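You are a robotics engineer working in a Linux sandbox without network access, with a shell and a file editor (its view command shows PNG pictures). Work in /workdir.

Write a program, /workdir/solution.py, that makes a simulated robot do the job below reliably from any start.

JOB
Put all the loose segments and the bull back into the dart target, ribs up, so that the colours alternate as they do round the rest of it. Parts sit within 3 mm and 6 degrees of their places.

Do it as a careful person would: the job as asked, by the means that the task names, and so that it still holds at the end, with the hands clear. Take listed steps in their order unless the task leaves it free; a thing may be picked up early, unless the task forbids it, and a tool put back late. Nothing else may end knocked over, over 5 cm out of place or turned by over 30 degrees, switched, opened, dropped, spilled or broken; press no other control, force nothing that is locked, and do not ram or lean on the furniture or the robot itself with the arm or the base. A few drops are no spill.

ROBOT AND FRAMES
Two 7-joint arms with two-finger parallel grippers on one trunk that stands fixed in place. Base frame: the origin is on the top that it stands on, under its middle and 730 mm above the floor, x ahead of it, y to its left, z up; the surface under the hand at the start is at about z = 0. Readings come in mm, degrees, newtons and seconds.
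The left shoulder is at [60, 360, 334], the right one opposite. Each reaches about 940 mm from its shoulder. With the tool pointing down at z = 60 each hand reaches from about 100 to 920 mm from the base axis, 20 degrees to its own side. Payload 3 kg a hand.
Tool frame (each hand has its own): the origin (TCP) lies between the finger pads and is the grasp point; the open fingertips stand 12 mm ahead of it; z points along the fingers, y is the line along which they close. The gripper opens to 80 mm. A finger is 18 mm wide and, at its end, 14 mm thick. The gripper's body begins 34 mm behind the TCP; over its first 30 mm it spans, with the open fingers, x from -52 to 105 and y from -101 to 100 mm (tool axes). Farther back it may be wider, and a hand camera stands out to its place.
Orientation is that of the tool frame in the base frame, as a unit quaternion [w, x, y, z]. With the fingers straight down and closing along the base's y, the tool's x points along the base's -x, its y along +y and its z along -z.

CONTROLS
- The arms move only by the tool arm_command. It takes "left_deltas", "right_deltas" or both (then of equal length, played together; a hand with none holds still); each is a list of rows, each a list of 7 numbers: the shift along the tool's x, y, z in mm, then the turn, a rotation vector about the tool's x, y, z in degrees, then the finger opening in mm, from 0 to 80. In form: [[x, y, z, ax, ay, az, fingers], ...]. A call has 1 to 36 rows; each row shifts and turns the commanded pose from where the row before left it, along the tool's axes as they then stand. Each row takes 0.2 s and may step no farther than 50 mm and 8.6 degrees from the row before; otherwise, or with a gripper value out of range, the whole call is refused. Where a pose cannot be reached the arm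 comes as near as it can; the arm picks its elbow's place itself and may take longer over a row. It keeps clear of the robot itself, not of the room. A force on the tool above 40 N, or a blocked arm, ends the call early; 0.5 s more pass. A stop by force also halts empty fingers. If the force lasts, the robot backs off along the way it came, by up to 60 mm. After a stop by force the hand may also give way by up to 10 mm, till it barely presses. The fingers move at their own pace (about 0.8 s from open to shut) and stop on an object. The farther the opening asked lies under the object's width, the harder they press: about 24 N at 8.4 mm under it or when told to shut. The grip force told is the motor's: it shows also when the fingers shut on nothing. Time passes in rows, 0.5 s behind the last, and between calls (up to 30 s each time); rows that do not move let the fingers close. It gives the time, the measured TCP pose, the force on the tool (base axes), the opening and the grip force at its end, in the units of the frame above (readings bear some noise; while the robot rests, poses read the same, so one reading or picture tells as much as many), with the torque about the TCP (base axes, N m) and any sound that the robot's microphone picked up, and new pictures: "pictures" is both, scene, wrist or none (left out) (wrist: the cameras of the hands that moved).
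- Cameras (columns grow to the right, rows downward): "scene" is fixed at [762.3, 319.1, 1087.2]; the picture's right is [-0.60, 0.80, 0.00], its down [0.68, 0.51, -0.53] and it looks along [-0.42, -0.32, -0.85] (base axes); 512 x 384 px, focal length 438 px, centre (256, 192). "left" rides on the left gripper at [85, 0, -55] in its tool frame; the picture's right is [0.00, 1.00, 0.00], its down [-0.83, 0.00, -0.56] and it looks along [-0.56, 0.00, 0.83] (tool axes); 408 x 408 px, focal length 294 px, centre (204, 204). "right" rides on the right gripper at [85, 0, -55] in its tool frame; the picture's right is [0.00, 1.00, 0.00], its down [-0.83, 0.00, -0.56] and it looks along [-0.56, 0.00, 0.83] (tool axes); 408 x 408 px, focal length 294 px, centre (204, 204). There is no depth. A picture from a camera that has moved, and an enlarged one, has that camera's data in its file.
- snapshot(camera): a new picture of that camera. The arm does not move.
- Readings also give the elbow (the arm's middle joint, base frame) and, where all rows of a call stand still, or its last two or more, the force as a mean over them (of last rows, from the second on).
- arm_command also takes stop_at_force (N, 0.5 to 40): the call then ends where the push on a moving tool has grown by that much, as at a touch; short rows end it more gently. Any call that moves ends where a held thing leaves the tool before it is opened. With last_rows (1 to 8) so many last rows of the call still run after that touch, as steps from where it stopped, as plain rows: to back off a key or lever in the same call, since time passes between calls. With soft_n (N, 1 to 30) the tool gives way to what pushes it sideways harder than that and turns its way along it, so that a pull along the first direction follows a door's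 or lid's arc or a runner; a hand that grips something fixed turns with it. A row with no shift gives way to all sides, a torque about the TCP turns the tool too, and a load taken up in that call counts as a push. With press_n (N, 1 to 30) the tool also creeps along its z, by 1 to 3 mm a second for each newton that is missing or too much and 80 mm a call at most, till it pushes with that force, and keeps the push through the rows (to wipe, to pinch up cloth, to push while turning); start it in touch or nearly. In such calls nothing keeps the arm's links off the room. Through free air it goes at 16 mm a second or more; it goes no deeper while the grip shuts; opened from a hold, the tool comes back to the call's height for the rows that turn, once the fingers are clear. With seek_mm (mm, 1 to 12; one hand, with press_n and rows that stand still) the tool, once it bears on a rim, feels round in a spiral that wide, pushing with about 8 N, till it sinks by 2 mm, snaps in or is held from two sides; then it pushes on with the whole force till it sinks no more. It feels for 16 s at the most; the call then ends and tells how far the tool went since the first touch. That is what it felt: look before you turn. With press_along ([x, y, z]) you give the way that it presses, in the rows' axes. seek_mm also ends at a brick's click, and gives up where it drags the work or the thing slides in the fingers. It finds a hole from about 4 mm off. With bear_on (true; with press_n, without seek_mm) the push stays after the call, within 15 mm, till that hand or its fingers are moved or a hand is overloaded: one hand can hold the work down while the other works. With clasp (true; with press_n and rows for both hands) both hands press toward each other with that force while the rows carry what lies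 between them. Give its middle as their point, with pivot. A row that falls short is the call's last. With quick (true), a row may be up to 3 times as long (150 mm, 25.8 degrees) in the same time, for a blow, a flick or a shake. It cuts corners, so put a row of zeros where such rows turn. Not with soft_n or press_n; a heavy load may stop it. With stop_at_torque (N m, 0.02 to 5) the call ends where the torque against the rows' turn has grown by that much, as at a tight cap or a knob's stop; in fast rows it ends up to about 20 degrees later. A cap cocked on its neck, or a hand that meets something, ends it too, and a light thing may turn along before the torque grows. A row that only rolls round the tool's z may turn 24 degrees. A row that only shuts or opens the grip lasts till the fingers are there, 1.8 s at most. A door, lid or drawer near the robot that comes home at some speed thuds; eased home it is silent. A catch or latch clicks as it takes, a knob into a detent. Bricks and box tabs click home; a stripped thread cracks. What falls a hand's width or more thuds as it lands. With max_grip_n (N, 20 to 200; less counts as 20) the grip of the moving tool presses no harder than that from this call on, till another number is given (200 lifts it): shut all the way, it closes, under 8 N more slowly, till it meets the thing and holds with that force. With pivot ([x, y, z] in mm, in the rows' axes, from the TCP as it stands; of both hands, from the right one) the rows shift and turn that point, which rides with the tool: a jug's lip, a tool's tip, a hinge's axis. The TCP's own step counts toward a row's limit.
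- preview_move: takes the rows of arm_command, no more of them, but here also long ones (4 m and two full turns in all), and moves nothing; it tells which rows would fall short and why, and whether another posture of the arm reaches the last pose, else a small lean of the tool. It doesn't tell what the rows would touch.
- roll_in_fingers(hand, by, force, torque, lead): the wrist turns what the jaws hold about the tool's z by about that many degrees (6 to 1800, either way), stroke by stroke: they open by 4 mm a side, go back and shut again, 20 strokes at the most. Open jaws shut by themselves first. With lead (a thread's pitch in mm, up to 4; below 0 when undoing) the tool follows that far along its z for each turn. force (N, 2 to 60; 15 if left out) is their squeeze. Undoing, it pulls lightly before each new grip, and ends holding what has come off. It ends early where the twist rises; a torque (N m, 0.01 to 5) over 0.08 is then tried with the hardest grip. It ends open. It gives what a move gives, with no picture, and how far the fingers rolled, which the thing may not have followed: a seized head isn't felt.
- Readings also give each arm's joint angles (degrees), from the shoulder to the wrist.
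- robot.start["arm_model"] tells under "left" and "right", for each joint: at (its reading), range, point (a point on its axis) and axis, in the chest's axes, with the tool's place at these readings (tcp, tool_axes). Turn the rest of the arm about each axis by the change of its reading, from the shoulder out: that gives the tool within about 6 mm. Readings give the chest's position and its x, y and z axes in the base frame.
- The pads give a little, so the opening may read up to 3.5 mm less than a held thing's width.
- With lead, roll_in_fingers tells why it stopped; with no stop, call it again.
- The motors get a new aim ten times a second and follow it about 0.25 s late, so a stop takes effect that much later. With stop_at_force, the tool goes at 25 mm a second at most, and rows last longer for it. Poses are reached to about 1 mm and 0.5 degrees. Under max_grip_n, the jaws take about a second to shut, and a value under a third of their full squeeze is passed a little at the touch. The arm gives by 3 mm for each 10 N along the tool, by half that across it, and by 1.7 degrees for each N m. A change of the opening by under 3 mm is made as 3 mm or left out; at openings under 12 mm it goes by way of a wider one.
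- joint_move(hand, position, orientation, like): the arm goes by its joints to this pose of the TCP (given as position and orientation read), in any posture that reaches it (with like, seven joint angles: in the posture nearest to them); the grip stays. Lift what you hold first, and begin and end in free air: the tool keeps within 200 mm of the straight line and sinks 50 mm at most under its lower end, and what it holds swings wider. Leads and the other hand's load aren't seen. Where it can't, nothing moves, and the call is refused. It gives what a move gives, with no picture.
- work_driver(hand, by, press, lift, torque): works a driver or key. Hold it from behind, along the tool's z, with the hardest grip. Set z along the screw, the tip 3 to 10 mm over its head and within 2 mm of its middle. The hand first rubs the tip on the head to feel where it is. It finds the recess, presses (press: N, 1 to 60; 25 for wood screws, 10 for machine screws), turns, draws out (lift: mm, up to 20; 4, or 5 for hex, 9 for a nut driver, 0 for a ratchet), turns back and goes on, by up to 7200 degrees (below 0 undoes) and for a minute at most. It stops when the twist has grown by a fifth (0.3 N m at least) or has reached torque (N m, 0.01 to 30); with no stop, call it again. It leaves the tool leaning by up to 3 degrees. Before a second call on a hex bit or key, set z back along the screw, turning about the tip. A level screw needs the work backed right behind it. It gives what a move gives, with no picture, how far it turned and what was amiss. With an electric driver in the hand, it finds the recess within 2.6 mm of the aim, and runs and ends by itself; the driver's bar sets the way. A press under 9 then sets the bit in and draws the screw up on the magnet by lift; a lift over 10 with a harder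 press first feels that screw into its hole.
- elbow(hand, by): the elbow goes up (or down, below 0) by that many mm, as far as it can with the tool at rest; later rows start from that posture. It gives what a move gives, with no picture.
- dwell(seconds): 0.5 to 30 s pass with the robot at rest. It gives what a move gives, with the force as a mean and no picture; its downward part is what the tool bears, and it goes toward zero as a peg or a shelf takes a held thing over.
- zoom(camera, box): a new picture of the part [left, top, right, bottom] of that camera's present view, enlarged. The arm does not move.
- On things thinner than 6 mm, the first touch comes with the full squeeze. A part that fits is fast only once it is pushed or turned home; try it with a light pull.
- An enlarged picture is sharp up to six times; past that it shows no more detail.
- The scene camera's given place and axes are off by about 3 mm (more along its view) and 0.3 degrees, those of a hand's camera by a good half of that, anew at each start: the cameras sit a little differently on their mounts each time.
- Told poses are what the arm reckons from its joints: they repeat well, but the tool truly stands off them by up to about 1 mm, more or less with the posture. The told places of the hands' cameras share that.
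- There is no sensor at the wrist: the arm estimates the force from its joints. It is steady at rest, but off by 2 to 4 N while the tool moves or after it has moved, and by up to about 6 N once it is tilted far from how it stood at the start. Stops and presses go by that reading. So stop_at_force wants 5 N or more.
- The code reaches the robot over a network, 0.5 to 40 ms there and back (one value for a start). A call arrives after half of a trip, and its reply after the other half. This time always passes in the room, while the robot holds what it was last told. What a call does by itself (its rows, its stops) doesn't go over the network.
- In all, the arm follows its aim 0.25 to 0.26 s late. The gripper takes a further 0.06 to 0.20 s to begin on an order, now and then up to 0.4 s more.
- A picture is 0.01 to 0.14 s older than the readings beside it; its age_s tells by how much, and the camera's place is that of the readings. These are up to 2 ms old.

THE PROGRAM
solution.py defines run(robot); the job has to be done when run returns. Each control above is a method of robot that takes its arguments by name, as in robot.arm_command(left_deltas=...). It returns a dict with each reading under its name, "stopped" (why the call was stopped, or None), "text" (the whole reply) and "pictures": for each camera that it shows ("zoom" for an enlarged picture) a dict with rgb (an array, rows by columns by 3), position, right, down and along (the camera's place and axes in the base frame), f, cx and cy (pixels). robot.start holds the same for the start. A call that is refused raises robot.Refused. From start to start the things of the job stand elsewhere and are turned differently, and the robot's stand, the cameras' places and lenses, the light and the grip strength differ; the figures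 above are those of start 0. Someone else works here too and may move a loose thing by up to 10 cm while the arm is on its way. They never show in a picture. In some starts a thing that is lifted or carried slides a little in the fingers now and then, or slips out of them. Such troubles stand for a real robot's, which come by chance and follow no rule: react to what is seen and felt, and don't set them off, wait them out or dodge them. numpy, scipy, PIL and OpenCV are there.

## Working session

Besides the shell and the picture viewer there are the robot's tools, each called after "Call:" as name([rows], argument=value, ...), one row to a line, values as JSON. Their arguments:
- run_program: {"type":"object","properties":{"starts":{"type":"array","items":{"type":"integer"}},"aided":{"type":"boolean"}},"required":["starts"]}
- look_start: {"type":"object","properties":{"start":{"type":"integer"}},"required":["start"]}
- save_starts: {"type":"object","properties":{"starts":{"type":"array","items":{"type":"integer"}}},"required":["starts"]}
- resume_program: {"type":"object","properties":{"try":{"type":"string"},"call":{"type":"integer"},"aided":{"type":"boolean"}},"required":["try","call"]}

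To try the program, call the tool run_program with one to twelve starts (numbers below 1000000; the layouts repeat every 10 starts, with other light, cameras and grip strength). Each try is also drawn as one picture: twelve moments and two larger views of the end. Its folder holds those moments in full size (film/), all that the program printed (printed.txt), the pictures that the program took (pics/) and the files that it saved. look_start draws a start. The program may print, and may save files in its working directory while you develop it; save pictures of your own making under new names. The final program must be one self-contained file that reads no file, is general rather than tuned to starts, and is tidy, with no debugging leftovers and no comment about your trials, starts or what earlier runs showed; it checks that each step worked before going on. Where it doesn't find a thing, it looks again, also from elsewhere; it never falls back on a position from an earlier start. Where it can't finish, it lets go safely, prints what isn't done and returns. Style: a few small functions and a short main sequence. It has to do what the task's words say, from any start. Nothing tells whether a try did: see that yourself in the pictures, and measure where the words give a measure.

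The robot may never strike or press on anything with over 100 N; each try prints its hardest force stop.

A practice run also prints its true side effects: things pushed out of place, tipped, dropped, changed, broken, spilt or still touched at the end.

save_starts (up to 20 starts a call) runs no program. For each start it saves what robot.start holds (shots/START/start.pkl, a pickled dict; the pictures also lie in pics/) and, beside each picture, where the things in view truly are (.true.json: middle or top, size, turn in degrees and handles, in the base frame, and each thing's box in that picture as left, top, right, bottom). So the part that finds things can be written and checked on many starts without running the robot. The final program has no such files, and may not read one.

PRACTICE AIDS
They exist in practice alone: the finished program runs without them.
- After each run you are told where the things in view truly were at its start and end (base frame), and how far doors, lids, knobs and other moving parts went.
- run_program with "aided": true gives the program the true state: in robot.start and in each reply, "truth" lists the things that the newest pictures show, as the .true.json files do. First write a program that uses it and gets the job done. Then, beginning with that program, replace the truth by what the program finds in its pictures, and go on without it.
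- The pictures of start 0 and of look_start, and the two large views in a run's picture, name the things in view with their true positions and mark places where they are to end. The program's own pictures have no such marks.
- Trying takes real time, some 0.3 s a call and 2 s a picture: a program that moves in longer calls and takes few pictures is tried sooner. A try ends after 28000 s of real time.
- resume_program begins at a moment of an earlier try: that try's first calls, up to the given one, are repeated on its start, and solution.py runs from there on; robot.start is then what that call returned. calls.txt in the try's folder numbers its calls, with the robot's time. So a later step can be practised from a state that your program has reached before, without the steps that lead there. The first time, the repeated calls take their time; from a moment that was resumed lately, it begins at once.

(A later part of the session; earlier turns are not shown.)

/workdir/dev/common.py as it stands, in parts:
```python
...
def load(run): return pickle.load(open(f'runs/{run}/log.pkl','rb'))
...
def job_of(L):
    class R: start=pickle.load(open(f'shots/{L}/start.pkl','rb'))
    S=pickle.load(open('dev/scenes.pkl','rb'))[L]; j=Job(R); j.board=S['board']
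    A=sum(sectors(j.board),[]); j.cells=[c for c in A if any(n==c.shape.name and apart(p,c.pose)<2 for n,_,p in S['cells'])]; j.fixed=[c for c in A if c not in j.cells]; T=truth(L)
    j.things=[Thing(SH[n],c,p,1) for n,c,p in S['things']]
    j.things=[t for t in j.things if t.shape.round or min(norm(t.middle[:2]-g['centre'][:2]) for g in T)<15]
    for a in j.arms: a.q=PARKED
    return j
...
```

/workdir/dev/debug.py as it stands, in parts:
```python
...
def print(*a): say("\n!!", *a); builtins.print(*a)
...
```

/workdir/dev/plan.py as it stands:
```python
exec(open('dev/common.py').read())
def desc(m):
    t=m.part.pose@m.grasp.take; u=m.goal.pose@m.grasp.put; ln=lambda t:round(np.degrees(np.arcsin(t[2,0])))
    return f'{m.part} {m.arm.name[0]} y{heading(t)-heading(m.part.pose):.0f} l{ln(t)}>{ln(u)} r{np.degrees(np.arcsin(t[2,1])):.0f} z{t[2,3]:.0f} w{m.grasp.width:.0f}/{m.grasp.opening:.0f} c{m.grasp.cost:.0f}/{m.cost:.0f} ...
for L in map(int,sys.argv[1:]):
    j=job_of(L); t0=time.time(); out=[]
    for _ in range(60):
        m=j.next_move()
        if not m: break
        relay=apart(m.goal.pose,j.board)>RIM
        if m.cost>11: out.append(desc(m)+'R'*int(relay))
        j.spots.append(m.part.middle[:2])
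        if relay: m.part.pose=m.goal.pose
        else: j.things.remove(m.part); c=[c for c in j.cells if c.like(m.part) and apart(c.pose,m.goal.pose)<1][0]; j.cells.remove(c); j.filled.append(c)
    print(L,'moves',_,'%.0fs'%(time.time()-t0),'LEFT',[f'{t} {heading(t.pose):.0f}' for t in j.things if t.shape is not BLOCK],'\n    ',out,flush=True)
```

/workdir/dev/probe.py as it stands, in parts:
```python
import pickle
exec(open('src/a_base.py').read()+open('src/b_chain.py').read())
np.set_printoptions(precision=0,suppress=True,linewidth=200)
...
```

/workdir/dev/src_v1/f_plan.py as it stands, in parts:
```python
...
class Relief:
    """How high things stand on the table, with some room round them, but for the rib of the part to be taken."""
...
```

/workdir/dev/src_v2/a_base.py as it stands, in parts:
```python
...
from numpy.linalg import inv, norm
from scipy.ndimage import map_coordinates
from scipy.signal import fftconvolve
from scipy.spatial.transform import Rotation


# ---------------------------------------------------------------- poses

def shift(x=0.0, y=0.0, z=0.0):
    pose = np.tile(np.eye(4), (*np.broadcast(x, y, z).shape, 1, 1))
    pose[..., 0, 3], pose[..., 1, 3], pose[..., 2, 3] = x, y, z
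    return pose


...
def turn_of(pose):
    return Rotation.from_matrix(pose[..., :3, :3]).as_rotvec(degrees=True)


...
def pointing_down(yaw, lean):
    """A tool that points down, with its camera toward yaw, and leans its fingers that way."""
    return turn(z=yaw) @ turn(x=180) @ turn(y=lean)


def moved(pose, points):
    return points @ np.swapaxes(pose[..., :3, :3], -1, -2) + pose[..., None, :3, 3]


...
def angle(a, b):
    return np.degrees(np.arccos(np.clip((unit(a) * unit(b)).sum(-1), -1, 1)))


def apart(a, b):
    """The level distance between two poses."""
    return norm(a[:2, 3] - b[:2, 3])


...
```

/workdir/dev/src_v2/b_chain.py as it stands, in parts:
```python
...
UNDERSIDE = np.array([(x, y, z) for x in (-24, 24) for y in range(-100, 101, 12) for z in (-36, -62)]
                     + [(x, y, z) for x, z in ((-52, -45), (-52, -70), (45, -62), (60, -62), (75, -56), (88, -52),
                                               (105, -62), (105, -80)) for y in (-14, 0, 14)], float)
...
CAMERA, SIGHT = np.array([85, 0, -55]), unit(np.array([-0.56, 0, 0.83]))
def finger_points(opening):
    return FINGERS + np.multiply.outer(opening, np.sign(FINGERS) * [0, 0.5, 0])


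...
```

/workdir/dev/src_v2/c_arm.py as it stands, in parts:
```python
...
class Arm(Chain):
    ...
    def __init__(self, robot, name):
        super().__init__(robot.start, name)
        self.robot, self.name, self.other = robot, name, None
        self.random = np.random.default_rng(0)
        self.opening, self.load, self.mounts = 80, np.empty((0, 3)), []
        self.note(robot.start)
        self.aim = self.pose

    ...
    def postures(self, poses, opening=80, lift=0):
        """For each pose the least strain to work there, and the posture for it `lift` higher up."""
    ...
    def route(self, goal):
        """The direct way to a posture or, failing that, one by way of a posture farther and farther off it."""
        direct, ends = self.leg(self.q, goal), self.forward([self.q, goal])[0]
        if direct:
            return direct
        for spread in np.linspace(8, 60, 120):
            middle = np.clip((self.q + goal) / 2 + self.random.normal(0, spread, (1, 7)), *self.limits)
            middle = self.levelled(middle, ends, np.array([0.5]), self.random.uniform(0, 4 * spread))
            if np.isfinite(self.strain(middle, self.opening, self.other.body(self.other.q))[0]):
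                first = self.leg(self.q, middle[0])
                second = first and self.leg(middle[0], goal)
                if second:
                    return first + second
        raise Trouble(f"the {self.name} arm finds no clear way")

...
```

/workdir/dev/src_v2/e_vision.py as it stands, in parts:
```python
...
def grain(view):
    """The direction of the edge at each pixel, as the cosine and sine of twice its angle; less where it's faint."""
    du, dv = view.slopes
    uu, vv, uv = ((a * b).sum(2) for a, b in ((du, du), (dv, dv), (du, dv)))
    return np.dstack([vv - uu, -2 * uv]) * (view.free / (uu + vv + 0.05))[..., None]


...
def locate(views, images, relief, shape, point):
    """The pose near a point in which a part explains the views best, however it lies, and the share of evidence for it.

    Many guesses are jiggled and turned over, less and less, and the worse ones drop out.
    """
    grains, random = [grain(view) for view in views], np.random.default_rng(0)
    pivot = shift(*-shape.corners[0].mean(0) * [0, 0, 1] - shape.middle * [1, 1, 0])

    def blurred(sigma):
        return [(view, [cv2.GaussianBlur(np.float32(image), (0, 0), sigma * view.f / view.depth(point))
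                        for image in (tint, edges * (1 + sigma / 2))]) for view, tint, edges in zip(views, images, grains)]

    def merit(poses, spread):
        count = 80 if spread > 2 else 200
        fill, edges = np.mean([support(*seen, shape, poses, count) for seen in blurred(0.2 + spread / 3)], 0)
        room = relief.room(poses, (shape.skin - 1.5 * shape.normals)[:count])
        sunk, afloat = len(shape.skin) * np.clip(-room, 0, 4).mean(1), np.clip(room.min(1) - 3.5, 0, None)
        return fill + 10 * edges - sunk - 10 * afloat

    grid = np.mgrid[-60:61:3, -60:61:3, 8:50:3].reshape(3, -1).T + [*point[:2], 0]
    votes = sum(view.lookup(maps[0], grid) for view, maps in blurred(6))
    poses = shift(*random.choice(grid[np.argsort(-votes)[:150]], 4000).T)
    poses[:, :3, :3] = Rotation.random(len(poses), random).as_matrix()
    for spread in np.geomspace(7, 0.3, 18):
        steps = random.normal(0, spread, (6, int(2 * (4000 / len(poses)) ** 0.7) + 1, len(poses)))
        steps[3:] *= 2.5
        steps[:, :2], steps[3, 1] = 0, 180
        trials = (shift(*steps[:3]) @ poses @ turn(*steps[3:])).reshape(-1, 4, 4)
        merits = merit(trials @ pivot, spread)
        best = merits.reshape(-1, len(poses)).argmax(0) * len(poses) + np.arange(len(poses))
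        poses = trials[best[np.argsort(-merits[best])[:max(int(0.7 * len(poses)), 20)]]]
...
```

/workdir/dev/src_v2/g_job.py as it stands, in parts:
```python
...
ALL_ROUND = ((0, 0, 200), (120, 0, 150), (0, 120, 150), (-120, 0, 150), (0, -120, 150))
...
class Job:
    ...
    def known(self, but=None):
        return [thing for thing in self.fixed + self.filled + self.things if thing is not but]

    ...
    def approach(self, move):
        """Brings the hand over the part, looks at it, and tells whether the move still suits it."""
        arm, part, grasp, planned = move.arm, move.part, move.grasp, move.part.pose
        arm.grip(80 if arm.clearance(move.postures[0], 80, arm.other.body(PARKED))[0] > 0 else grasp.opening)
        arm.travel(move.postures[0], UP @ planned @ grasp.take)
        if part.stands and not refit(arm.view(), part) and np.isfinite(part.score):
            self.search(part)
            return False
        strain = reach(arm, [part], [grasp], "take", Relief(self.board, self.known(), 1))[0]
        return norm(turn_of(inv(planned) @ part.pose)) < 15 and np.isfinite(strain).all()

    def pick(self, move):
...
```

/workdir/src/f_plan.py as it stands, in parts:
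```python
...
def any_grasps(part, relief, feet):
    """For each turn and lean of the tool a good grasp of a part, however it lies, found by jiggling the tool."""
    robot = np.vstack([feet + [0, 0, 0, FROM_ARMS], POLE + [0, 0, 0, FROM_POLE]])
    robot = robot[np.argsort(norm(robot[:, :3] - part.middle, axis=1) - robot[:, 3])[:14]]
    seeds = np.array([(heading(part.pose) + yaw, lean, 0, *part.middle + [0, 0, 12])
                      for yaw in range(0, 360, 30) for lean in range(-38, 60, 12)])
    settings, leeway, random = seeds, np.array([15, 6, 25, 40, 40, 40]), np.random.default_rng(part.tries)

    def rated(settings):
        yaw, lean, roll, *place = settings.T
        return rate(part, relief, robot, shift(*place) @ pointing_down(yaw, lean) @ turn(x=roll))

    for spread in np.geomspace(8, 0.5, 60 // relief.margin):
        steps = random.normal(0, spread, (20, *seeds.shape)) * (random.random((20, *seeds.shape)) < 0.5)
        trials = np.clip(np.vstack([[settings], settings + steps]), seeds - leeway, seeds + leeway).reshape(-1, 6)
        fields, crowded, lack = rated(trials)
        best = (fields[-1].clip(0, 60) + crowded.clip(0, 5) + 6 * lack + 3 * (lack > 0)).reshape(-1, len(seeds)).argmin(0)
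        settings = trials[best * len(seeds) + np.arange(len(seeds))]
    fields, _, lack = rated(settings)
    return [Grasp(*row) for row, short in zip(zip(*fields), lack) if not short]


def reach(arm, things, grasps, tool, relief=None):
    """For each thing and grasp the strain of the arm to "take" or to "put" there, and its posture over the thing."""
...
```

```bash
cd /workdir; python - <<'E'
import re
def sub(f,a,b):
    s=open(f).read(); assert s.count(a)==1,(f,a,s.count(a)); open(f,'w').write(s.replace(a,b))
sub('src/a_base.py','from scipy.ndimage import map_coordinates\n','')
sub('src/a_base.py','from scipy.spatial.transform import Rotation\n','from scipy.spatial.transform import Rotation\n\nRANDOM = np.random.default_rng(0)\n')
sub('src/c_arm.py','        self.random = np.random.default_rng(0)\n','')
s=open('src/c_arm.py').read().replace('self.random.','RANDOM.'); open('src/c_arm.py','w').write(s)
sub('src/f_plan.py','settings, leeway, random = seeds, np.array([15, 6, 25, 40, 40, 40]), np.random.default_rng(part.tries)','settings, leeway = seeds, np.array([15, 8, 25, 40, 40, 40])')
sub('src/f_plan.py','random.normal(0, spread, (20, *seeds.shape)) * (random.random(','RANDOM.normal(0, spread, (20, *seeds.shape)) * (RANDOM.random(')
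sub('src/e_vision.py','grains, random = [grain(view) for view in views], np.random.default_rng(0)','grains = [grain(view) for view in views]')
sub('src/e_vision.py','shift(*random.choice(','shift(*RANDOM.choice(')
sub('src/e_vision.py','Rotation.random(len(poses), random)','Rotation.random(len(poses), RANDOM)')
sub('src/e_vision.py','steps = random.normal(','steps = RANDOM.normal(')
sub('src/g_job.py','''        strain = reach(arm, [part], [grasp], "take", Relief(self.board, self.known(), 1))[0]
        return norm(turn_of(inv(planned) @ part.pose)) < 15 and np.isfinite(strain).all()
''','''        turned = norm(turn_of(inv(planned) @ part.pose))
        if turned < 3 and apart(planned, part.pose) < 1.5:
            return True
        return turned < 15 and np.isfinite(reach(arm, [part], [grasp], "take", Relief(self.board, self.known(), 1))[0]).all()
''')
E
grep -n "map_coordinates\|random\." src/*.py; time python dev/plan.py 6; ./build.sh
```

```text
src/a_base.py:15:RANDOM = np.random.default_rng(0)
src/d_shapes.py:54:        points, self.creases = (np.random.default_rng(0).permutation(np.vstack([pieces(*prism) for prism in self.prisms]))
6 moves 22 57s LEFT [] 
     ['red short ring segment at 176, -341 l y-188 l-31>-30 r5 z29 w20/39 c13/21R']
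1431 solution.py
real	0m58.899s
user	1m6.891s
sys	0m5.200s
```

Call:
run_program(starts=[26,28])

```text
start 26: the program ran to its end; ended at 953 s after 592 calls; force stops 0; side effects: none; picture: runs/022_start26/film.png
truly, at the start (base frame, mm): narrow segment middle [414.0, 298.0, 13.0], turned -109.0 degrees; short ring segment middle [490.0, -569.0, 13.0], turned -12.0 degrees; wide segment middle [168.0, 164.0, 13.0], turned 23.0 degrees; long ring segment middle [332.0, 94.0, 13.0], turned -8.0 degrees; narrow segment middle [334.0, -545.0, 13.0], turned -45.0 degrees; short ring segment middle [177.0, -340.0, 13.0], turned 75.0 degrees; wide segment middle [485.0, -480.0, 13.0], turned -67.0 degrees; long ring segment middle [230.0, -544.0, 13.0], turned 5.0 degrees; narrow segment middle [510.0, 93.0, 13.0], turned -93.0 degrees; short ring segment middle [260.0, 99.0, 13.0], turned 150.0 degrees; wide segment middle [333.0, -632.0, 13.0], turned -76.0 degrees; long ring segment middle [279.0, -464.0, 13.0], turned 3.0 degrees; narrow segment middle [204.0, 298.0, 13.0], turned -105.0 degrees; short ring segment middle [121.0, 71.0, 13.0], turned 17.0 degrees; wide segment middle [121.0, -524.0, 13.0], turned 52.0 degrees; long ring segment middle [477.0, 198.0, 13.0], turned -36.0 degrees
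truly, at the end (base frame, mm): narrow segment middle [343.0, -160.0, 21.0], turned 63.0 degrees; short ring segment middle [298.0, -138.0, 21.0], turned 63.0 degrees; wide segment middle [251.0, -214.0, 21.0], turned 99.0 degrees; long ring segment middle [232.0, -105.0, 21.0], turned 63.0 degrees; narrow segment middle [337.0, -180.0, 21.0], turned 81.0 degrees; short ring segment middle [299.0, -242.0, 21.0], turned 117.0 degrees; wide segment middle [251.0, -167.0, 21.0], turned 81.0 degrees; long ring segment middle [233.0, -275.0, 21.0], turned 117.0 degrees; narrow segment middle [336.0, -200.0, 21.0], turned 99.0 degrees; short ring segment middle [287.0, -207.0, 21.0], turned 99.0 degrees; wide segment middle [266.0, -121.0, 21.0], turned 63.0 degrees; long ring segment middle [216.0, -219.0, 21.0], turned 99.0 degrees; narrow segment middle [342.0, -220.0, 21.0], turned 117.0 degrees; short ring segment middle [287.0, -173.0, 21.0], turned 81.0 degrees; wide segment middle [266.0, -259.0, 21.0], turned 117.0 degrees; long ring segment middle [214.0, -161.0, 21.0], turned 81.0 degrees
red short ring segment at 122, 72: the part isn't seen in the fingers

start 28: the program ran to its end; ended at 1150 s after 710 calls; force stops 1, the hardest at 40 N; side effects: none; picture: runs/022_start28/film.png
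truly, at the start (base frame, mm): narrow segment middle [246.0, 267.0, 13.0], turned -92.0 degrees; short ring segment middle [434.0, -577.0, 13.0], turned -100.0 degrees; wide segment middle [98.0, 238.0, 13.0], turned -66.0 degrees; long ring segment middle [287.0, 207.0, 13.0], turned -23.0 degrees; narrow segment middle [308.0, -424.0, 13.0], turned 81.0 degrees; short ring segment middle [178.0, -285.0, 13.0], turned -35.0 degrees; wide segment middle [466.0, -383.0, 13.0], turned 47.0 degrees; long ring segment middle [145.0, -445.0, 13.0], turned -8.0 degrees; narrow segment middle [413.0, 203.0, 13.0], turned -144.0 degrees; short ring segment middle [414.0, 286.0, 13.0], turned -82.0 degrees; wide segment middle [366.0, -545.0, 13.0], turned 9.0 degrees; long ring segment middle [238.0, -353.0, 13.0], turned 40.0 degrees; narrow segment middle [275.0, 405.0, 13.0], turned -105.0 degrees; short ring segment middle [99.0, 56.0, 13.0], turned 79.0 degrees; wide segment middle [185.0, -542.0, 13.0], turned 140.0 degrees; long ring segment middle [499.0, 266.0, 13.0], turned -28.0 degrees
truly, at the end (base frame, mm): narrow segment middle [336.0, -101.0, 21.0], turned 99.0 degrees; short ring segment middle [298.0, -38.0, 21.0], turned 64.0 degrees; wide segment middle [251.0, -113.0, 21.0], turned 99.0 degrees; long ring segment middle [234.0, -5.0, 21.0], turned 63.0 degrees; narrow segment middle [342.0, -120.0, 21.0], turned 117.0 degrees; short ring segment middle [287.0, -72.0, 21.0], turned 80.0 degrees; wide segment middle [251.0, -67.0, 21.0], turned 81.0 degrees; long ring segment middle [216.0, -61.0, 21.0], turned 81.0 degrees; narrow segment middle [343.0, -61.0, 21.0], turned 63.0 degrees; short ring segment middle [287.0, -107.0, 21.0], turned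 99.0 degrees; wide segment middle [266.0, -22.0, 21.0], turned 63.0 degrees; long ring segment middle [216.0, -119.0, 21.0], turned 99.0 degrees; narrow segment middle [337.0, -80.0, 21.0], turned 81.0 degrees; short ring segment middle [298.0, -142.0, 21.0], turned 117.0 degrees; wide segment middle [265.0, -158.0, 21.0], turned 117.0 degrees; long ring segment middle [232.0, -177.0, 21.0], turned 117.0 degrees
black narrow segment at 295, -422: the part doesn't go into its cell
red short ring segment at 178, -284: the fingers don't get down to the part
red short ring segment at 177, -285: the part slipped out
```

```bash
cd /workdir; cat runs/022_start26/dev.txt | cut -c1-260; echo; cat runs/022_start28/dev.txt | cut -c1-330
```

```text
board [ 399.  -190.     0.     0.     0.     8.8] 18
survey 10 views 18 parts 4 blocks []

[v10 t56 c38] black wide segment at 485, -481 r y90 l26>26 w24/36 c3.6 -> [ 249.5 -165.6]  refit [1.3 0.4 0.6] .83 .44 .37 .40 T0.3 w22.8 | P [ 0.1 -1.1 -1.  -0.2 -0.  -0.3] | P [ 0.   0.5  1.3  0.4  0.3 -0. ] | B [ 1.  -1.   1.2] 0.71 T-0.0 T6.3
[v13 t86 c59] yellow wide segment at 332, -633 r y270 l-21>-21 w24/36 c2.2 -> [ 264.3 -120.6]  refit [ 1.4  0.1 -0.9] .90 .38 .41 .47 T0.6 w23.0 | P [ 0.1  1.2 -0.2  0.1  0.   0.7] | P [-0.2 -0.3 -0.3 -0.1  0.1 -0.3] | B [2.  0.8 1.3] 0.65 T-0.6 T5.4
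[v16 t116 c81] yellow wide segment at 168, 165 r y0 l26>26 w8/20 c7.8 -> [ 249.3 -213. ]  refit [0.  0.6 0.4] .92 .46 .38 .51 T1.3 w7.0 | P [-0.8  0.  -1.4 -0.1  0.  -0.2] | P [ 1.  -0.   1.5  0.  -1.5  0.1] | B [ 0.6 -0.2  1.6] 0.72 T0.2 T6.3
[v19 t154 c107] yellow narrow segment at 522, 92 l y90 l0>0 w24/36 c0.4 -> [ 323.4 -201.6]  refit [ 0.6 -0.  -0.4] .88 .09 .26 .07 T0.1 w23.0 | P [-0.4 -1.  -0.7 -0.2 -0.1  0.2] | P [ 0.   0.4 -1.4  0.   0.1 -0.1] | B [ 1.2 -1.3  0.3] 0.76 T0.5 T6.2
[v22 t185 c129] yellow narrow segment at 425, 295 l y270 l0>0 w24/36 c1.0 -> [ 331.  -154.9]  refit [ 1.1 -1.   0.2] .88 .10 .29 .10 T0.4 w23.0 | P [-0.5  0.7 -0.8  0.3  0.1 -0.2] | P [-0.  -0.3  0.1 -0.6  0.2  0.2] | B [ 1.6 -0.6 -0.2] 0.72 T0.4 T6.1
[v25 t217 c149] black narrow segment at 343, -537 r y90 l26>26 w24/36 c2.5 -> [ 323.5 -177.7]  refit [-0.8  0.4  0.5] .88 .07 .23 .06 T0.9 w23.0 | P [-0.6 -1.  -0.8  0.  -0.6  0.2] | P [ 0.2  0.6 -0.2 -0.   0.6 -0.1] | B [ 1.2 -0.7  1.4] 0.79 T-0.5 T6.3
[v28 t251 c173] black narrow segment at 214, 296 r y0 l-26>-26 w19/31 c5.5 -> [511.2  93. ] RELAY refit [ 2.4  0.3 -0. ] .87 .12 .22 .12 T0.1 w19.0 T2.8
[v29 t283 c191] black narrow segment at 511, 93 l y90 l0>0 w24/36 c0.0 -> [ 330.7 -224.4]  refit [-0.1  0.5 -0.3] .90 .13 .26 .12 T0.2 w23.0 | P [-0.3 -1.4 -0.7 -0.1 -0.   0.1] | P [-0.  -0.2 -0.2 -0.5  0.1 -0.1] | B [ 1.5 -1.1  0.3] 0.75 T13.2 SEEK [-0.8  0.9
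[v32 t325 c216] red long ring segment at 477, 199 l y0 l0>0 w20/32 c0.0 -> [ 213.4 -159.8]  refit [ 0.4 -0.8 -0.4] .83 .17 .33 .21 T0.1 w19.0 | P [-0.7  0.  -0.5  0.   0.2 -0.1] | P [-0.1 -0.  -0.1 -0.   0.1 -0. ] | B [ 0.2 -0.6  0.1] 0.78 T0.2 T6.0
[v35 t353 c236] green long ring segment at 332, 95 l y0 l0>0 w20/32 c0.7 -> [ 231.9 -103.9]  refit [ 0.5 -0.1 -0.4] .86 .16 .35 .18 T0.6 w19.0 | P [-0.8 -0.  -0.7  0.   0.3  0.1] | P [-0.1  0.1 -0.2  0.   0.2  0.1] | B [ 0.5 -0.1  0.5] 0.69 T0.2 T6.1
[v38 t378 c254] green long ring segment at 278, -463 r y90 l42>42 w15/32 c8.3 -> [500.7  87.6] RELAY refit [-0.3 -0.8  2.1] .83 .20 .42 .22 T0.2 w14.4 T3.4
[v39 t415 c272] green long ring segment at 501, 88 l y180 l0>0 w20/32 c0.0 -> [ 213.2 -218.6]  refit [-1.3  0.5 -0.5] .79 .15 .40 .18 T0.7 w19.0 | P [ 0.8  0.1 -0.1  0.1 -0.1 -0.1] | P [-0.  -0.  -0.   0.1  0.   0.2] | B [ 1.9 -0.9 -0. ] 0.78 T0.4 T6.0
[v42 t451 c297] red long ring segment at 230, -542 r y0 l46>46 w58/70 c8.5 -> [500.7  87.6] RELAY refit [-1.5 -0.  -0.2] .58 .14 .38 .15 T-0.4 w56.8 T2.5
[v43 t492 c319] red long ring segment at 501, 88 l y180 l0>0 w20/32 c0.4 -> [ 231.2 -274.6]  refit [-0.6 -0.  -0.2] .80 .16 .37 .22 T0.0 w19.0 | P [ 0.5  0.   0.1  0.1 -0.5  0.1] | P [-0.1  0.  -1.   0.1 -0.   0. ] | B [ 1.7 -0.4 -0.2] 0.76 T0.9 T6.2
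[v46 t527 c345] green bull ring at 641, -468 r y270 l0>0 w42/54 c0.8 -> [ 399. -190.]  refit [-0.2 -0.2 -3.7] .89 T0.4 w40.4 | P [ 0.2  1.7 -0.8 -1.3 -0.1  0.1] | P [ 0.  -0.7  0.5 -0.2 -0.  -0. ] | B [ 1.8 -0.3  1.1] 0.73 T13.1 SEEK [-1.6  0.5 -1. ] T6.7
[v49 t565 c371] green short ring segment at 489, -570 r y90 l13>13 w8/20 c2.0 -> [ 296.8 -137.3]  refit [ 1.4 -0.3 -1.1] .83 .15 .51 .19 T-0.6 w7.0 | P [ 0.  -1.8 -0.1  0.3 -0.1  0.4] | P [-0.2  0.3 -0.2 -0.2  0.  -0. ] | B [ 0.7 -0.9  1.2] 0.72 T0.1 T6.4
[v52 t592 c391] green short ring segment at 260, 99 l y270 l13>13 w8/20 c1.9 -> [ 285.4 -207.5]  refit [ 0.8  0.1 -0.1] .90 .19 .47 .20 T0.3 w6.8 | P [ 0.1  0.4 -0.4 -0.  -0.1  0.4] | P [ 0.1  0.1 -0.7  0.5 -0.2  0. ] | B [ 1.6 -0.3  0.5] 0.68 T-0.4 T6.0
[v55 t622 c413] red short ring segment at 121, 72 r y270 l-21>-21 w8/20 c4.7 -> [ 285.5 -171.5]  refit [ 0.  -0.3 -1.4] .62 .24 .51 .25 T0.4 w7.0
!! red short ring segment at 122, 72: the part isn't seen in the fingers
 T3.2
  search red short ring segment at 122, 73 c 431 v 57
   locate 5 views 0.92
   inspect [121.9  72.2  22. ] True v 63 [121.9  71.8  13. ] x,z [-3.2  9.5  0. ] [ 0.  0. 10.]
[v63 t694 c452] red short ring segment at 122, 72 r y90 l26>26 w8/20 c5.5 -> [ 285.5 -171.5]  refit [ 0.1 -0.  -1.2] .78 .20 .48 .20 T-0.3 w7.0 | P [ 0.1 -0.7 -0.4 -0.  -0.   0.4] | P [ 0.2  0.5  0.2  0.2 -0.2 -0.7] | B [ 1.1 -0.7  1.8] 0.73 T0.2 T6.3
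[v66 t730 c475] red bull plug at 239, 43 r y270 l0>0 w16/28 c0.8 -> [ 399. -190.]  refit [-0.2 -0.7  2.5] .81 T0.5 w14.8 | P [ 0.   1.2 -1.1  1.1 -0.  -0. ] | P [-0.1  0.2  0.6  0.  -0.1  0.1] | B [ 1.9 -0.3  1.3] 0.65 T12.0 SEEK [-0.8 -0.6 -1.3] T6.5
[v69 t761 c496] black wide segment at 120, -523 r y0 l50>50 w50/62 c10.0 -> [500.7  87.6] RELAY refit [-0.8  0.7  0.2] .97 .38 .28 .34 T0.0 w48.0 T2.9
[v70 t800 c514] black wide segment at 501, 88 l y180 l0>0 w8/20 c0.1 -> [ 263.7 -258.2]  refit [-0.3 -0.  -0.1] .91 .36 .33 .28 T0.3 w7.0 | P [ 0.6 -0.  -0.1 -0.1  0.1  0.1] | P [ 0.1 -0.1 -0.3 -0.2 -0.6 -0.2] | B [ 1.9 -0.8  0.1] 0.72 T0.9 T6.1
[v73 t834 c538] red short ring segment at 175, -341 l y178 l-32>-30 w20/35 c18.6 -> [500.7  87.6] RELAY refit [-2.2 -0.8  5.8] .81 .44 .60 .46
[v74 t853 c543] red short ring segment at 178, -341 l y175 l-32>-30 w20/31 c17.3 -> [500.7  87.6] RELAY refit [-0.3  0.2 -0.6] .81 .37 .49 .44 T1.2 w18.6 T3.1
[v75 t889 c559] red short ring segment at 501, 88 l y90 l0>0 w8/20 c0.0 -> [ 296.3 -241.7]  refit [ 4.1  3.1 -2.7] .87 .27 .48 .30 T0.7 w7.0 | P [ 0.  -0.6 -0.9 -0.  -0.  -1.2] | P [-0.2  0.  -0.2  0.3  0.  -0.4] | B [ 1.5 -1.2  0. ] 0.62 T12.1 SEEK [ 0.2  0.6
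wall 500 cpu 118 robot 953

board [400.5 -91.    0.    0.    0.    9. ] 18
survey 10 views 18 parts 4 blocks []

[v10 t55 c38] black wide segment at 466, -384 r y90 l13>13 w24/36 c1.5 -> [250.9 -67.4]  refit [ 0.6 -0.4  0.7] .90 .37 .31 .27 T0.2 w23.1 | P [-0.  -0.3 -1.3  0.1  0.   0.1] | P [-0.1  0.4  0.2 -0.2  0.2 -0.2] | B [-0.1  1.1  0.3] 0.79 T-0.3 T5.4
[v13 t80 c57] yellow wide segment at 365, -546 r y90 l13>13 w24/36 c1.4 -> [265.5 -22.3]  refit [ 1.  -0.4  0.1] .94 .28 .38 .32 T0.3 w23.1 | P [-0.  -0.1 -1.3  0.1 -0.2 -0.2] | P [-0.1  0.5  0.5 -0.7  0.2 -0.1] | B [-0.1  0.9  0.4] 0.78 T-0.4 T5.4
[v16 t109 c79] black wide segment at 184, -543 r y270 l50>50 w53/65 c9.5 -> [ 365.6 -545.3] RELAY refit [-0.4  0.5  0.3] .97 .35 .27 .32 T-0.2 w51.8 T2.7
[v17 t139 c95] black wide segment at 366, -545 r y0 l26>26 w8/20 c3.0 -> [ 265.6 -159.9]  refit [-0.1  0.5  1.1] .92 .31 .28 .32 T0.7 w6.9 | P [-1.3 -0.1 -1.5  0.   0.3 -0.4] | P [ 0.1 -0.1 -3.  -0.1  0.6  0.4] | B [-0.8  1.1  0.5] 0.81 T-0.6 T6.2
[v20 t164 c116] yellow narrow segment at 419, 192 r y90 l0>0 w24/36 c0.2 -> [332.4 -56.3]  refit [-0.   2.6 -0.4] .78 .06 .41 .06 T0.5 w23.1 | P [-0.2 -1.5 -0.6 -0.5 -0.7  0.9] | P [-0.1  0.  -0.4  0.1  0.4 -0. ] | B [-0.3  0.9  0.5] 0.78 T0.5 T5.8
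[v23 t199 c136] black narrow segment at 296, -423 l y270 l-21>-21 w24/36 c2.0 -> [ 332.4 -125.8]  refit [ 1.5 -0.9  1.1] .75 .18 .26 .15 T0.3 w23.1 | P [-0.4  1.8 -0.8 -0.5  0.1  0.1] | P [ 0.  -1.7 -2.3  3.4 -2.2 -2.4] | B [-1.   1.   0.6] 0.75 T13.8 SEEK [ 0.8 -1.1 10.3] | P [ 1.3 -0.1  0.4 -0.1 -0.7  1.4] | B [-1.   1.5  0.4]
!! black narrow segment at 295, -422: the part doesn't go into its cell
 T9.9
  search black narrow segment at 295, -421 c 178 v 28
   locate 4 views 0.96
   inspect [ 296.7 -415.8   22. ] True v 33 [ 309.1 -416.2   13. ] x,z [-9.8  2.   0. ] [ 0.  0. 10.]
[v33 t310 c199] black narrow segment at 298, -414 l y90 l13>13 w24/36 c2.9 -> [ 332.4 -125.8]  refit [1.  0.1 0.3] .67 .15 .27 .15 T-0.1 w23.1 | P [-0.4 -1.7 -0.5 -1.8 -0.  -0.3] | P [0.1 0.5 0.2 0.4 0.1 0.1] | B [-1.   0.7  0.5] 0.83 T-0.7 T5.8
[v36 t353 c226] black narrow segment at 288, 401 r y90 l13>13 w24/36 c2.1 -> [325.  -79.1]  refit [-1.5  0.9  0.3] .86 .05 .35 .03 T0.3 w23.1 | P [-0.5 -0.5 -1.1  0.  -0.8  0.2] | P [-0.  -0.4 -0.8 -1.2  1.4 -0.5] | B [-0.1  1.   0.4] 0.82 T0.2 T5.3
[v39 t390 c251] yellow narrow segment at 257, 264 r y90 l13>13 w24/36 c1.8 -> [ 325. -103.]  refit [0.9 2.6 1.1] .87 .09 .22 .12 T-0.1 w23.1 | P [-0.4 -0.8 -1.1 -0.3 -0.5  0.3] | P [ 0.1  0.5  0.1 -0.4  0.3  0.1] | B [0.  0.6 0.4] 0.81 T13.1 SEEK [-0.2  0.7 -0.8] T5.5
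[v42 t425 c276] red long ring segment at 499, 266 l y90 l0>0 w8/20 c0.0 -> [ 233.1 -176.4]  refit [0.6 0.3 0.4] .82 .11 .47 .12 T0.6 w6.9 | P [-0.1 -0.5 -1.4 -0.2  0.4 -0.5] | P [ 0.2  0.7  0.5 -0.5  0.1  0.7] | B [-0.8  0.5  0.6] 0.73 T-0.0 T5.9
[v45 t458 c298] green long ring segment at 287, 206 r y180 l0>0 w20/32 c0.4 -> [233.   -5.7]  refit [ 1.1 -0.3 -0.4] .72 .12 .34 .13 T0.6 w19.1 | P [ 0.4 -0.  -0.7  0.1 -0.4 -0.3] | P [-0.1  0.2 -0.3  0.1 -0.3  0.3] | B [0.6 1.4 0.1] 0.81 T-0.1 T5.9
[v48 t497 c325] green long ring segment at 238, -353 l y270 l-13>-13 w8/20 c1.5 -> [ 214.9 -120.5]  refit [1.9 0.8 0.1] .83 .13 .44 .14 T-1.1 w6.9 | P [-0.7  0.5 -0.1  0.1  0.8  0.4] | P [ 0.2 -0.3  0.1  0.1  0.5  0.1] | B [-0.5  2.1  0.3] 0.66 T0.4 T6.2
[v51 t533 c351] green bull ring at 481, -472 r y225 l0>0 w42/54 c0.0 -> [400.5 -91. ]  refit [ 0.3 -0.2  2.3] .82 T0.6 w40.9 | P [ 0.9  0.9 -1.2 -0.9  0.9 -0. ] | P [-0.1 -0.2  0.1 -0.1  0.1 -0. ] | B [-0.2  0.9  0.2] 0.77 T0.0 T5.9
[v54 t572 c375] green short ring segment at 434, -578 r y90 l0>0 w8/20 c0.3 -> [298.1 -38.9]  refit [0.6 1.2 0.4] .84 .32 .51 .30 T0.7 w6.9 | P [-0.3 -0.5 -0.5 -0.1  0.2 -0.8] | P [-0.1 -0.3 -0.7  0.2  0.1 -0.5] | B [-0.2  0.8  0.1] 0.7 T0.5 T5.9
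[v57 t601 c396] green short ring segment at 415, 284 l y270 l0>0 w8/20 c1.5 -> [ 287.  -109.1]  refit [-0.3  1.1  0.9] .79 .29 .54 .32 T0.4 w6.9 | P [-0.1  0.7 -1.1  0.3  0.1  0.1] | P [-0.1 -0.1 -0.1 -0.5  0.5  0.4] | B [-0.9  0.9  0.7] 0.67 T-0.4 T6.2
[v60 t632 c420] red short ring segment at 97, 54 r y270 l-34>-34 w16/28 c7.9 -> [414.1 203.1] RELAY refit [-1.4 -3.   2.9] .79 .29 .47 .43 T0.1 w14.5 T2.6
[v61 t682 c438] red short ring segment at 414, 203 l y90 l0>0 w8/20 c0.6 -> [ 298.1 -143.3]  refit [-0.2  1.1  3.4] .77 .22 .53 .24 T0.6 w6.9 | P [ 0.1 -0.5 -1.2 -0.1 -0.  -0.5] | P [ 0.3  0.4  0.4  0.2 -0.2  0.3] | B [-1.1  1.1  0.6] 0.69 T0.6 T6.1
[v64 t717 c463] red bull plug at 541, 176 l y0 l0>0 w16/28 c0.0 -> [400.5 -91. ]  refit [ 0.1  1.  -0.1] .88 T0.5 w14.5 | P [-0.9 -0.1 -1.  -0.1  1.5 -0. ] | P [ 0.6 -0.1  0.5 -0.2  0.4 -0.2] | B [-1.   0.9  0.4] 0.73 T0.1 T6.0
[v67 t744 c482] yellow wide segment at 98, 237 r y270 l-34>-34 w53/65 c10.1 -> [499.  266.2] RELAY refit [ 1.4 -0.7  0.2] .91 .42 .55 .61 T0.5 w52.1 T2.9
[v68 t789 c501] yellow wide segment at 499, 266 l y180 l0>0 w8/20 c0.0 -> [ 250.9 -114.8]  refit [-0.1  1.6  0.1] .95 .34 .30 .34 T0.4 w6.9 | P [ 0.1  0.1  0.1  0.  -0.5  0.5] | P [-0.8 -0.1  0.3 -0.   0.7 -0.4] | B [-0.5  1.2 -0.4] 0.82 T0.5 T5.9
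[v71 t823 c526] red long ring segment at 144, -444 r y75 l51>50 w17/29 c17.9 -> [540.7 176.5] RELAY refit [-0.1 -1.2 -0.3] .85 .14 .45 .14 T-0.3 w14.2 T9.1
[v72 t862 c546] red long ring segment at 541, 177 l y180 l0>0 w20/32 c0.0 -> [214.9 -61.7]  refit [ 2.   2.3 -7.9] .72 .26 .38 .19 T0.5 w19.1 | P [ 0.9 -0.  -0.5  0.1 -0.4 -0.3] | P [-0.4  0.  -1.5 -0.1  0.1  0.1] | B [-0.1  1.4 -1. ] 0.74 T-0.1 T6.2
[v75 t899 c571] red short ring segment at 179, -285 l y359 l-22>-22 w35/47 c10.0 -> [542.2 174.3] RELAY refit [ 0.5  1.  -0.3] .90 .39 .49 .33 T7.7
!! red short ring segment at 178, -284: the fingers don't get down to the part

  search red short ring segment at 178, -284 c 580 v 76
    STOP 946 call 596 stopped (right hand): the force on the tool passed its limit at 40 N (the readings are from after the stop); the commanded pose is now the measured one [ 205.6 -230.3   70.8] 79.9

   locate 3 views 0.93
   inspect [ 178.8 -285.6   22. ] True v 80 [ 178.2 -286.1   13. ] x,z [5.6 8.3 0. ] [ 0.  0. 10.]
[v80 t946 c596] red short ring segment at 178, -286 l y175 l46>46 w20/33 c14.0 -> [542.2 174.3] RELAY refit [ 0.3  1.4 -0.8] .60 .25 .40 .25 T-0.7
    STOP 988 call 611 stopped in row 2 (left hand): the held thing left the tool; the commanded pose is now the measured one [ 180.7 -281.7   79.3] 0.0

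!! red short ring segment at 177, -285: the part slipped out

  search red short ring segment at 179, -285 c 613 v 81
   locate 5 views 0.93
   inspect [ 202.6 -265.    22. ] True v 87 [ 203.1 -263.9    6.8] x,z [ -0.4   0.2 -10. ] [ 9.7  2.5 -0.3]
[v87 t1033 c643] red short ring segment at 191, -267 l y230 l-25>50 w34/47 c12.0 -> [542.2 174.3] RELAY T1.3 T-0.1 w32.3 T3.5
  search red short ring segment at 542, 174 c 664 v 87
   locate 5 views 0.92
   inspect [544.9 174.   22. ] True v 93 [545.1 174.1  13. ] x,z [-10.    0.2   0. ] [ 0.  0. 10.]
[v93 t1106 c681] red short ring segment at 545, 174 l y270 l0>0 w8/20 c0.0 -> [287.  -73.1]  refit [-0.2 -0.5 -0.6] .84 .25 .53 .25 T0.7 w7.3 | P [-0.1  0.7 -0.9 -0.   0.1  0.8] | P [-0.1 -0.1 -0.3 -0.4  0.1  0.7] | B [-0.9  1.1  0.3] 0.68 T0.1 T6.1
wall 624 cpu 156 robot 1150
```

View /workdir/runs/022_start28/film.png

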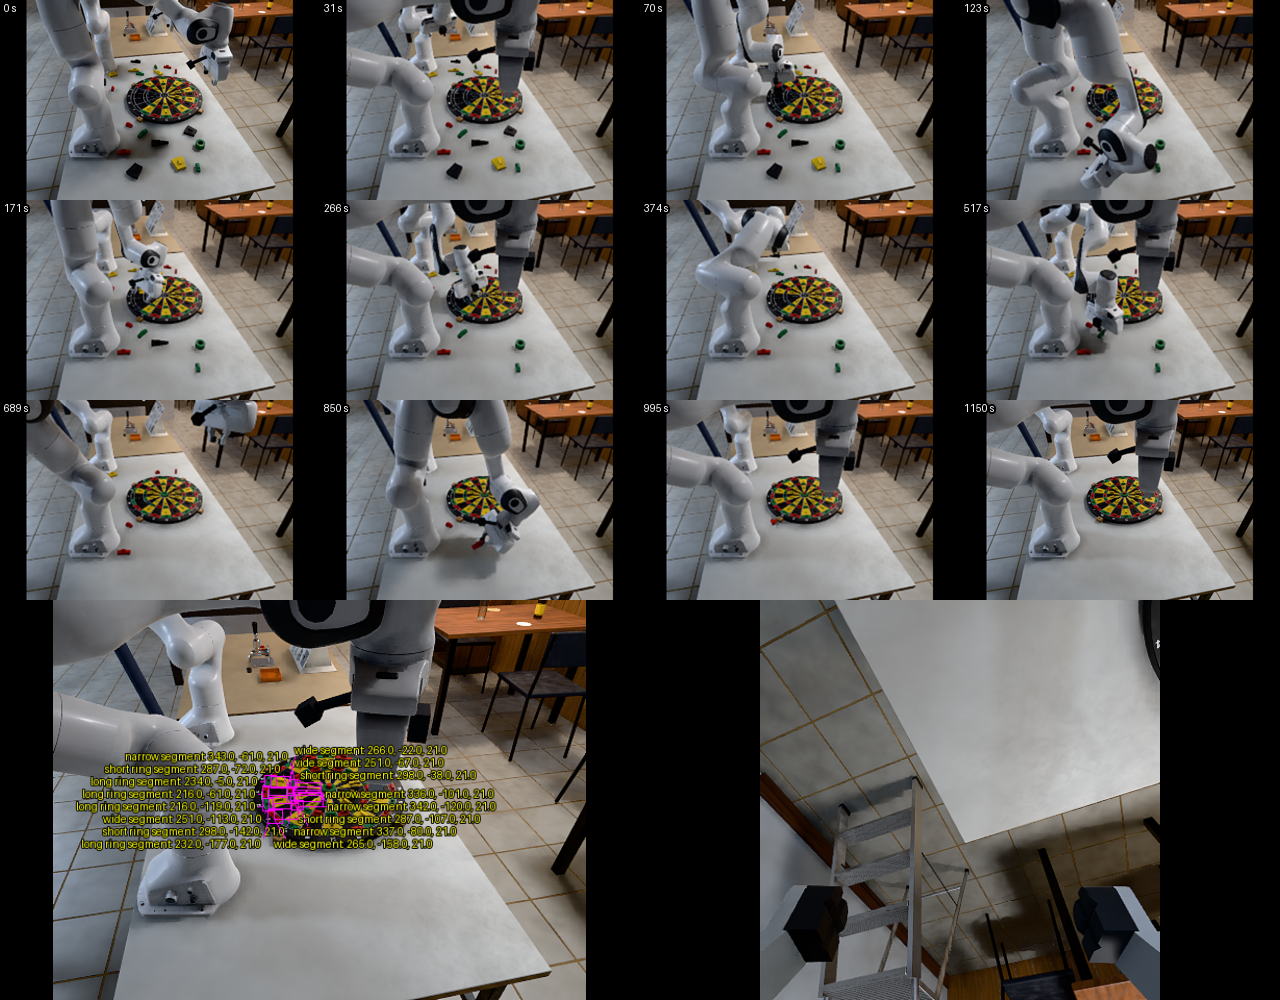

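```bash
cd /workdir; sed -n 576,614p runs/022_start28/calls.txt | cut -c1-420
```

```text
576 918.5 s arm_command
577 922.2 s arm_command
578 923.3 s arm_command
579 924.4 s arm_command
580 925.7 s arm_command
581 928.3 s joint_move
582 930.6 s joint_move
583 932.2 s joint_move
584 933.7 s joint_move
585 935.0 s joint_move
586 936.3 s arm_command
587 936.3 s snapshot
588 937.9 s joint_move
589 939.1 s joint_move
590 939.1 s snapshot
591 940.9 s joint_move
592 940.9 s snapshot
593 942.6 s joint_move
594 944.1 s joint_move
595 944.1 s snapshot
596 945.8 s joint_move
597 965.6 s arm_command
598 967.2 s joint_move
599 968.9 s joint_move
600 971.0 s joint_move
601 972.5 s joint_move
602 974.7 s joint_move
603 976.2 s joint_move
604 977.8 s joint_move
605 980.0 s joint_move
606 981.4 s joint_move
607 981.4 s snapshot
608 983.0 s arm_command
609 986.7 s arm_command
610 987.6 s arm_command
611 988.5 s arm_command
612 989.4 s arm_command
613 990.5 s arm_command
614 992.1 s joint_move
```

```bash
cd /workdir; cat > dev/t.py <<'E'
exec(open('dev/common.py').read())
LOG=load('022_start28')
for i in range(75,81):
    e=LOG[i]; print(i,e['arm'],e['q'],e['tool'][:3,3],e['tool'][:3,0],e['tool'][:3,2])
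j=job_of(8); arm=j.arms[1]; arm.q=LOG[79]['q']
point=np.array([178.8,-285.6,22])
for offset in ALL_ROUND:
  for arm in j.arms:
    poses = np.array([pointing_down(yaw, lean) for yaw in range(0, 360, 20) for lean in range(-6, 75, 10)])
    askew = angle(poses[:, :3, :3] @ SIGHT, -np.array(offset))
    poses = shift(*point) @ poses[askew < 22] @ shift(*-(CAMERA + norm(offset) * SIGHT))
    strain, q = arm.postures(poses)
    best = np.argmin(strain + askew[askew < 22] / 6)
    print(offset,arm.name,strain[best],q[best],poses[best][:3,3],poses[best][:3,0],poses[best][:3,2], moved(poses[best],np.vstack([UNDERSIDE,finger_points(80)]))[:,2].min())
E
python dev/t.py; ls runs/022_start28 runs/022_start28/film
```

```text
75 left [ 40.5  45.7  35.9 113.  -20.5  17.  -41.5] [ 182.1 -279.7   63.5] [ 0.54  0.76 -0.37] [-0.22 -0.3  -0.93]
76 right [ 37.1 -40.5  -0.6 164.8  -2.1  89.5  -2.6] [ 208.  -258.8  258.8] [-0.64 -0.53  0.56] [-0.43 -0.36 -0.83]
77 right [ 36.2  -4.6   0.2 162.6  -2.6  66.   -1.5] [ 223.  -248.5  120.6] [-0.55 -0.46  0.69] [-0.53 -0.45 -0.72]
78 right [  7.8  29.2   2.2 137.8   9.3  86.6   3.3] [ 272.7 -285.6   72.4] [-0.28  0.    0.96] [-0.96  0.   -0.28]
79 right [ 65.9  27.8  -1.  141.1 -14.6  84.5  -3.4] [ 195.2 -192.9   72.1] [-0.05 -0.27  0.96] [-0.16 -0.95 -0.28]
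80 left [ 22.1  58.7  54.4 119.1   3.9   2.   99.8] [ 180.4 -283.2   80. ] [-0.44 -0.54  0.72] [-0.43 -0.58 -0.69]
(0, 0, 200) left 0.16140814564031358 [65.38 51.1   6.35 70.98 20.81 81.56 42.95] [ 216.09 -299.17  128.87] [-0.78  0.28  0.56] [-0.53  0.19 -0.83] 113.89034800235108
(0, 0, 200) right 1.2755949741190782 [ 37.1   -4.5   -0.67 162.54  -2.75  65.91  -1.4 ] [ 222.96 -248.55  120.36] [-0.55 -0.46  0.69] [-0.53 -0.45 -0.72] 105.47243697627228
(120, 0, 150) left 1.0228529649393292 [ 39.01  45.2   42.69  98.15 -30.03  51.44 -87.27] [ 212.01 -285.6   123.32] [ 0.99 -0.   -0.1 ] [-0.1  -0.   -0.99] 110.44738061593911
(120, 0, 150) right 0.018217509161531205 [  8.2   29.35   1.93 137.62   9.25  86.7    3.14] [ 272.82 -285.6    72.3 ] [-0.28 -0.    0.96] [-0.96  0.   -0.28] 34.719251625546
(0, 120, 150) left 0.8378590006726696 [ 42.75  34.9   35.56 111.72 -25.36  37.21 -27.44] [ 195.41 -256.84  123.32] [ 0.5   0.86 -0.1 ] [-0.05 -0.09 -0.99] 110.44738061593911
(0, 120, 150) right 0.040371882937863306 [ 67.82  27.97  -2.83 140.98 -13.78  84.4   -4.07] [ 195.13 -193.01   72.3 ] [-0.05 -0.27  0.96] [-0.17 -0.95 -0.28] 34.719251625546
(-120, 0, 150) left inf [112.01  44.15 -16.9   97.07 -48.83  61.54 -48.68] [ 107.66 -285.6   101.42] [0.59 0.   0.81] [ 0.81 -0.   -0.59] 85.80446698868185
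(-120, 0, 150) right inf [137.51 -99.   -47.62 174.   -70.3  136.33 -30.8 ] [ 107.66 -285.6   101.42] [0.59 0.   0.81] [ 0.81 -0.   -0.59] 85.80446698868185
(0, -120, 150) left inf [  39.54   80.92 -126.2    30.   -148.29  162.18 -209.  ] [ 136.87 -358.22   87.86] [0.22 0.38 0.9 ] [ 0.45  0.78 -0.44] 60.85211016067176
(0, -120, 150) right 1.6818631918452172 [-38.36  22.76   5.14 154.92  25.57  75.28   2.94] [ 225.81 -367.02   72.3 ] [-0.14  0.24  0.96] [-0.48  0.83 -0.28] 34.719251625546
runs/022_start28:
calls.txt
dev.txt
film
film.png
log.pkl
pics
printed.txt
solution.py

runs/022_start28/film:
00_0s.png
01_31s.png
02_70s.png
03_123s.png
04_171s.png
05_266s.png
06_374s.png
07_517s.png
08_689s.png
09_850s.png
10_995s.png
11_1150s.png
```

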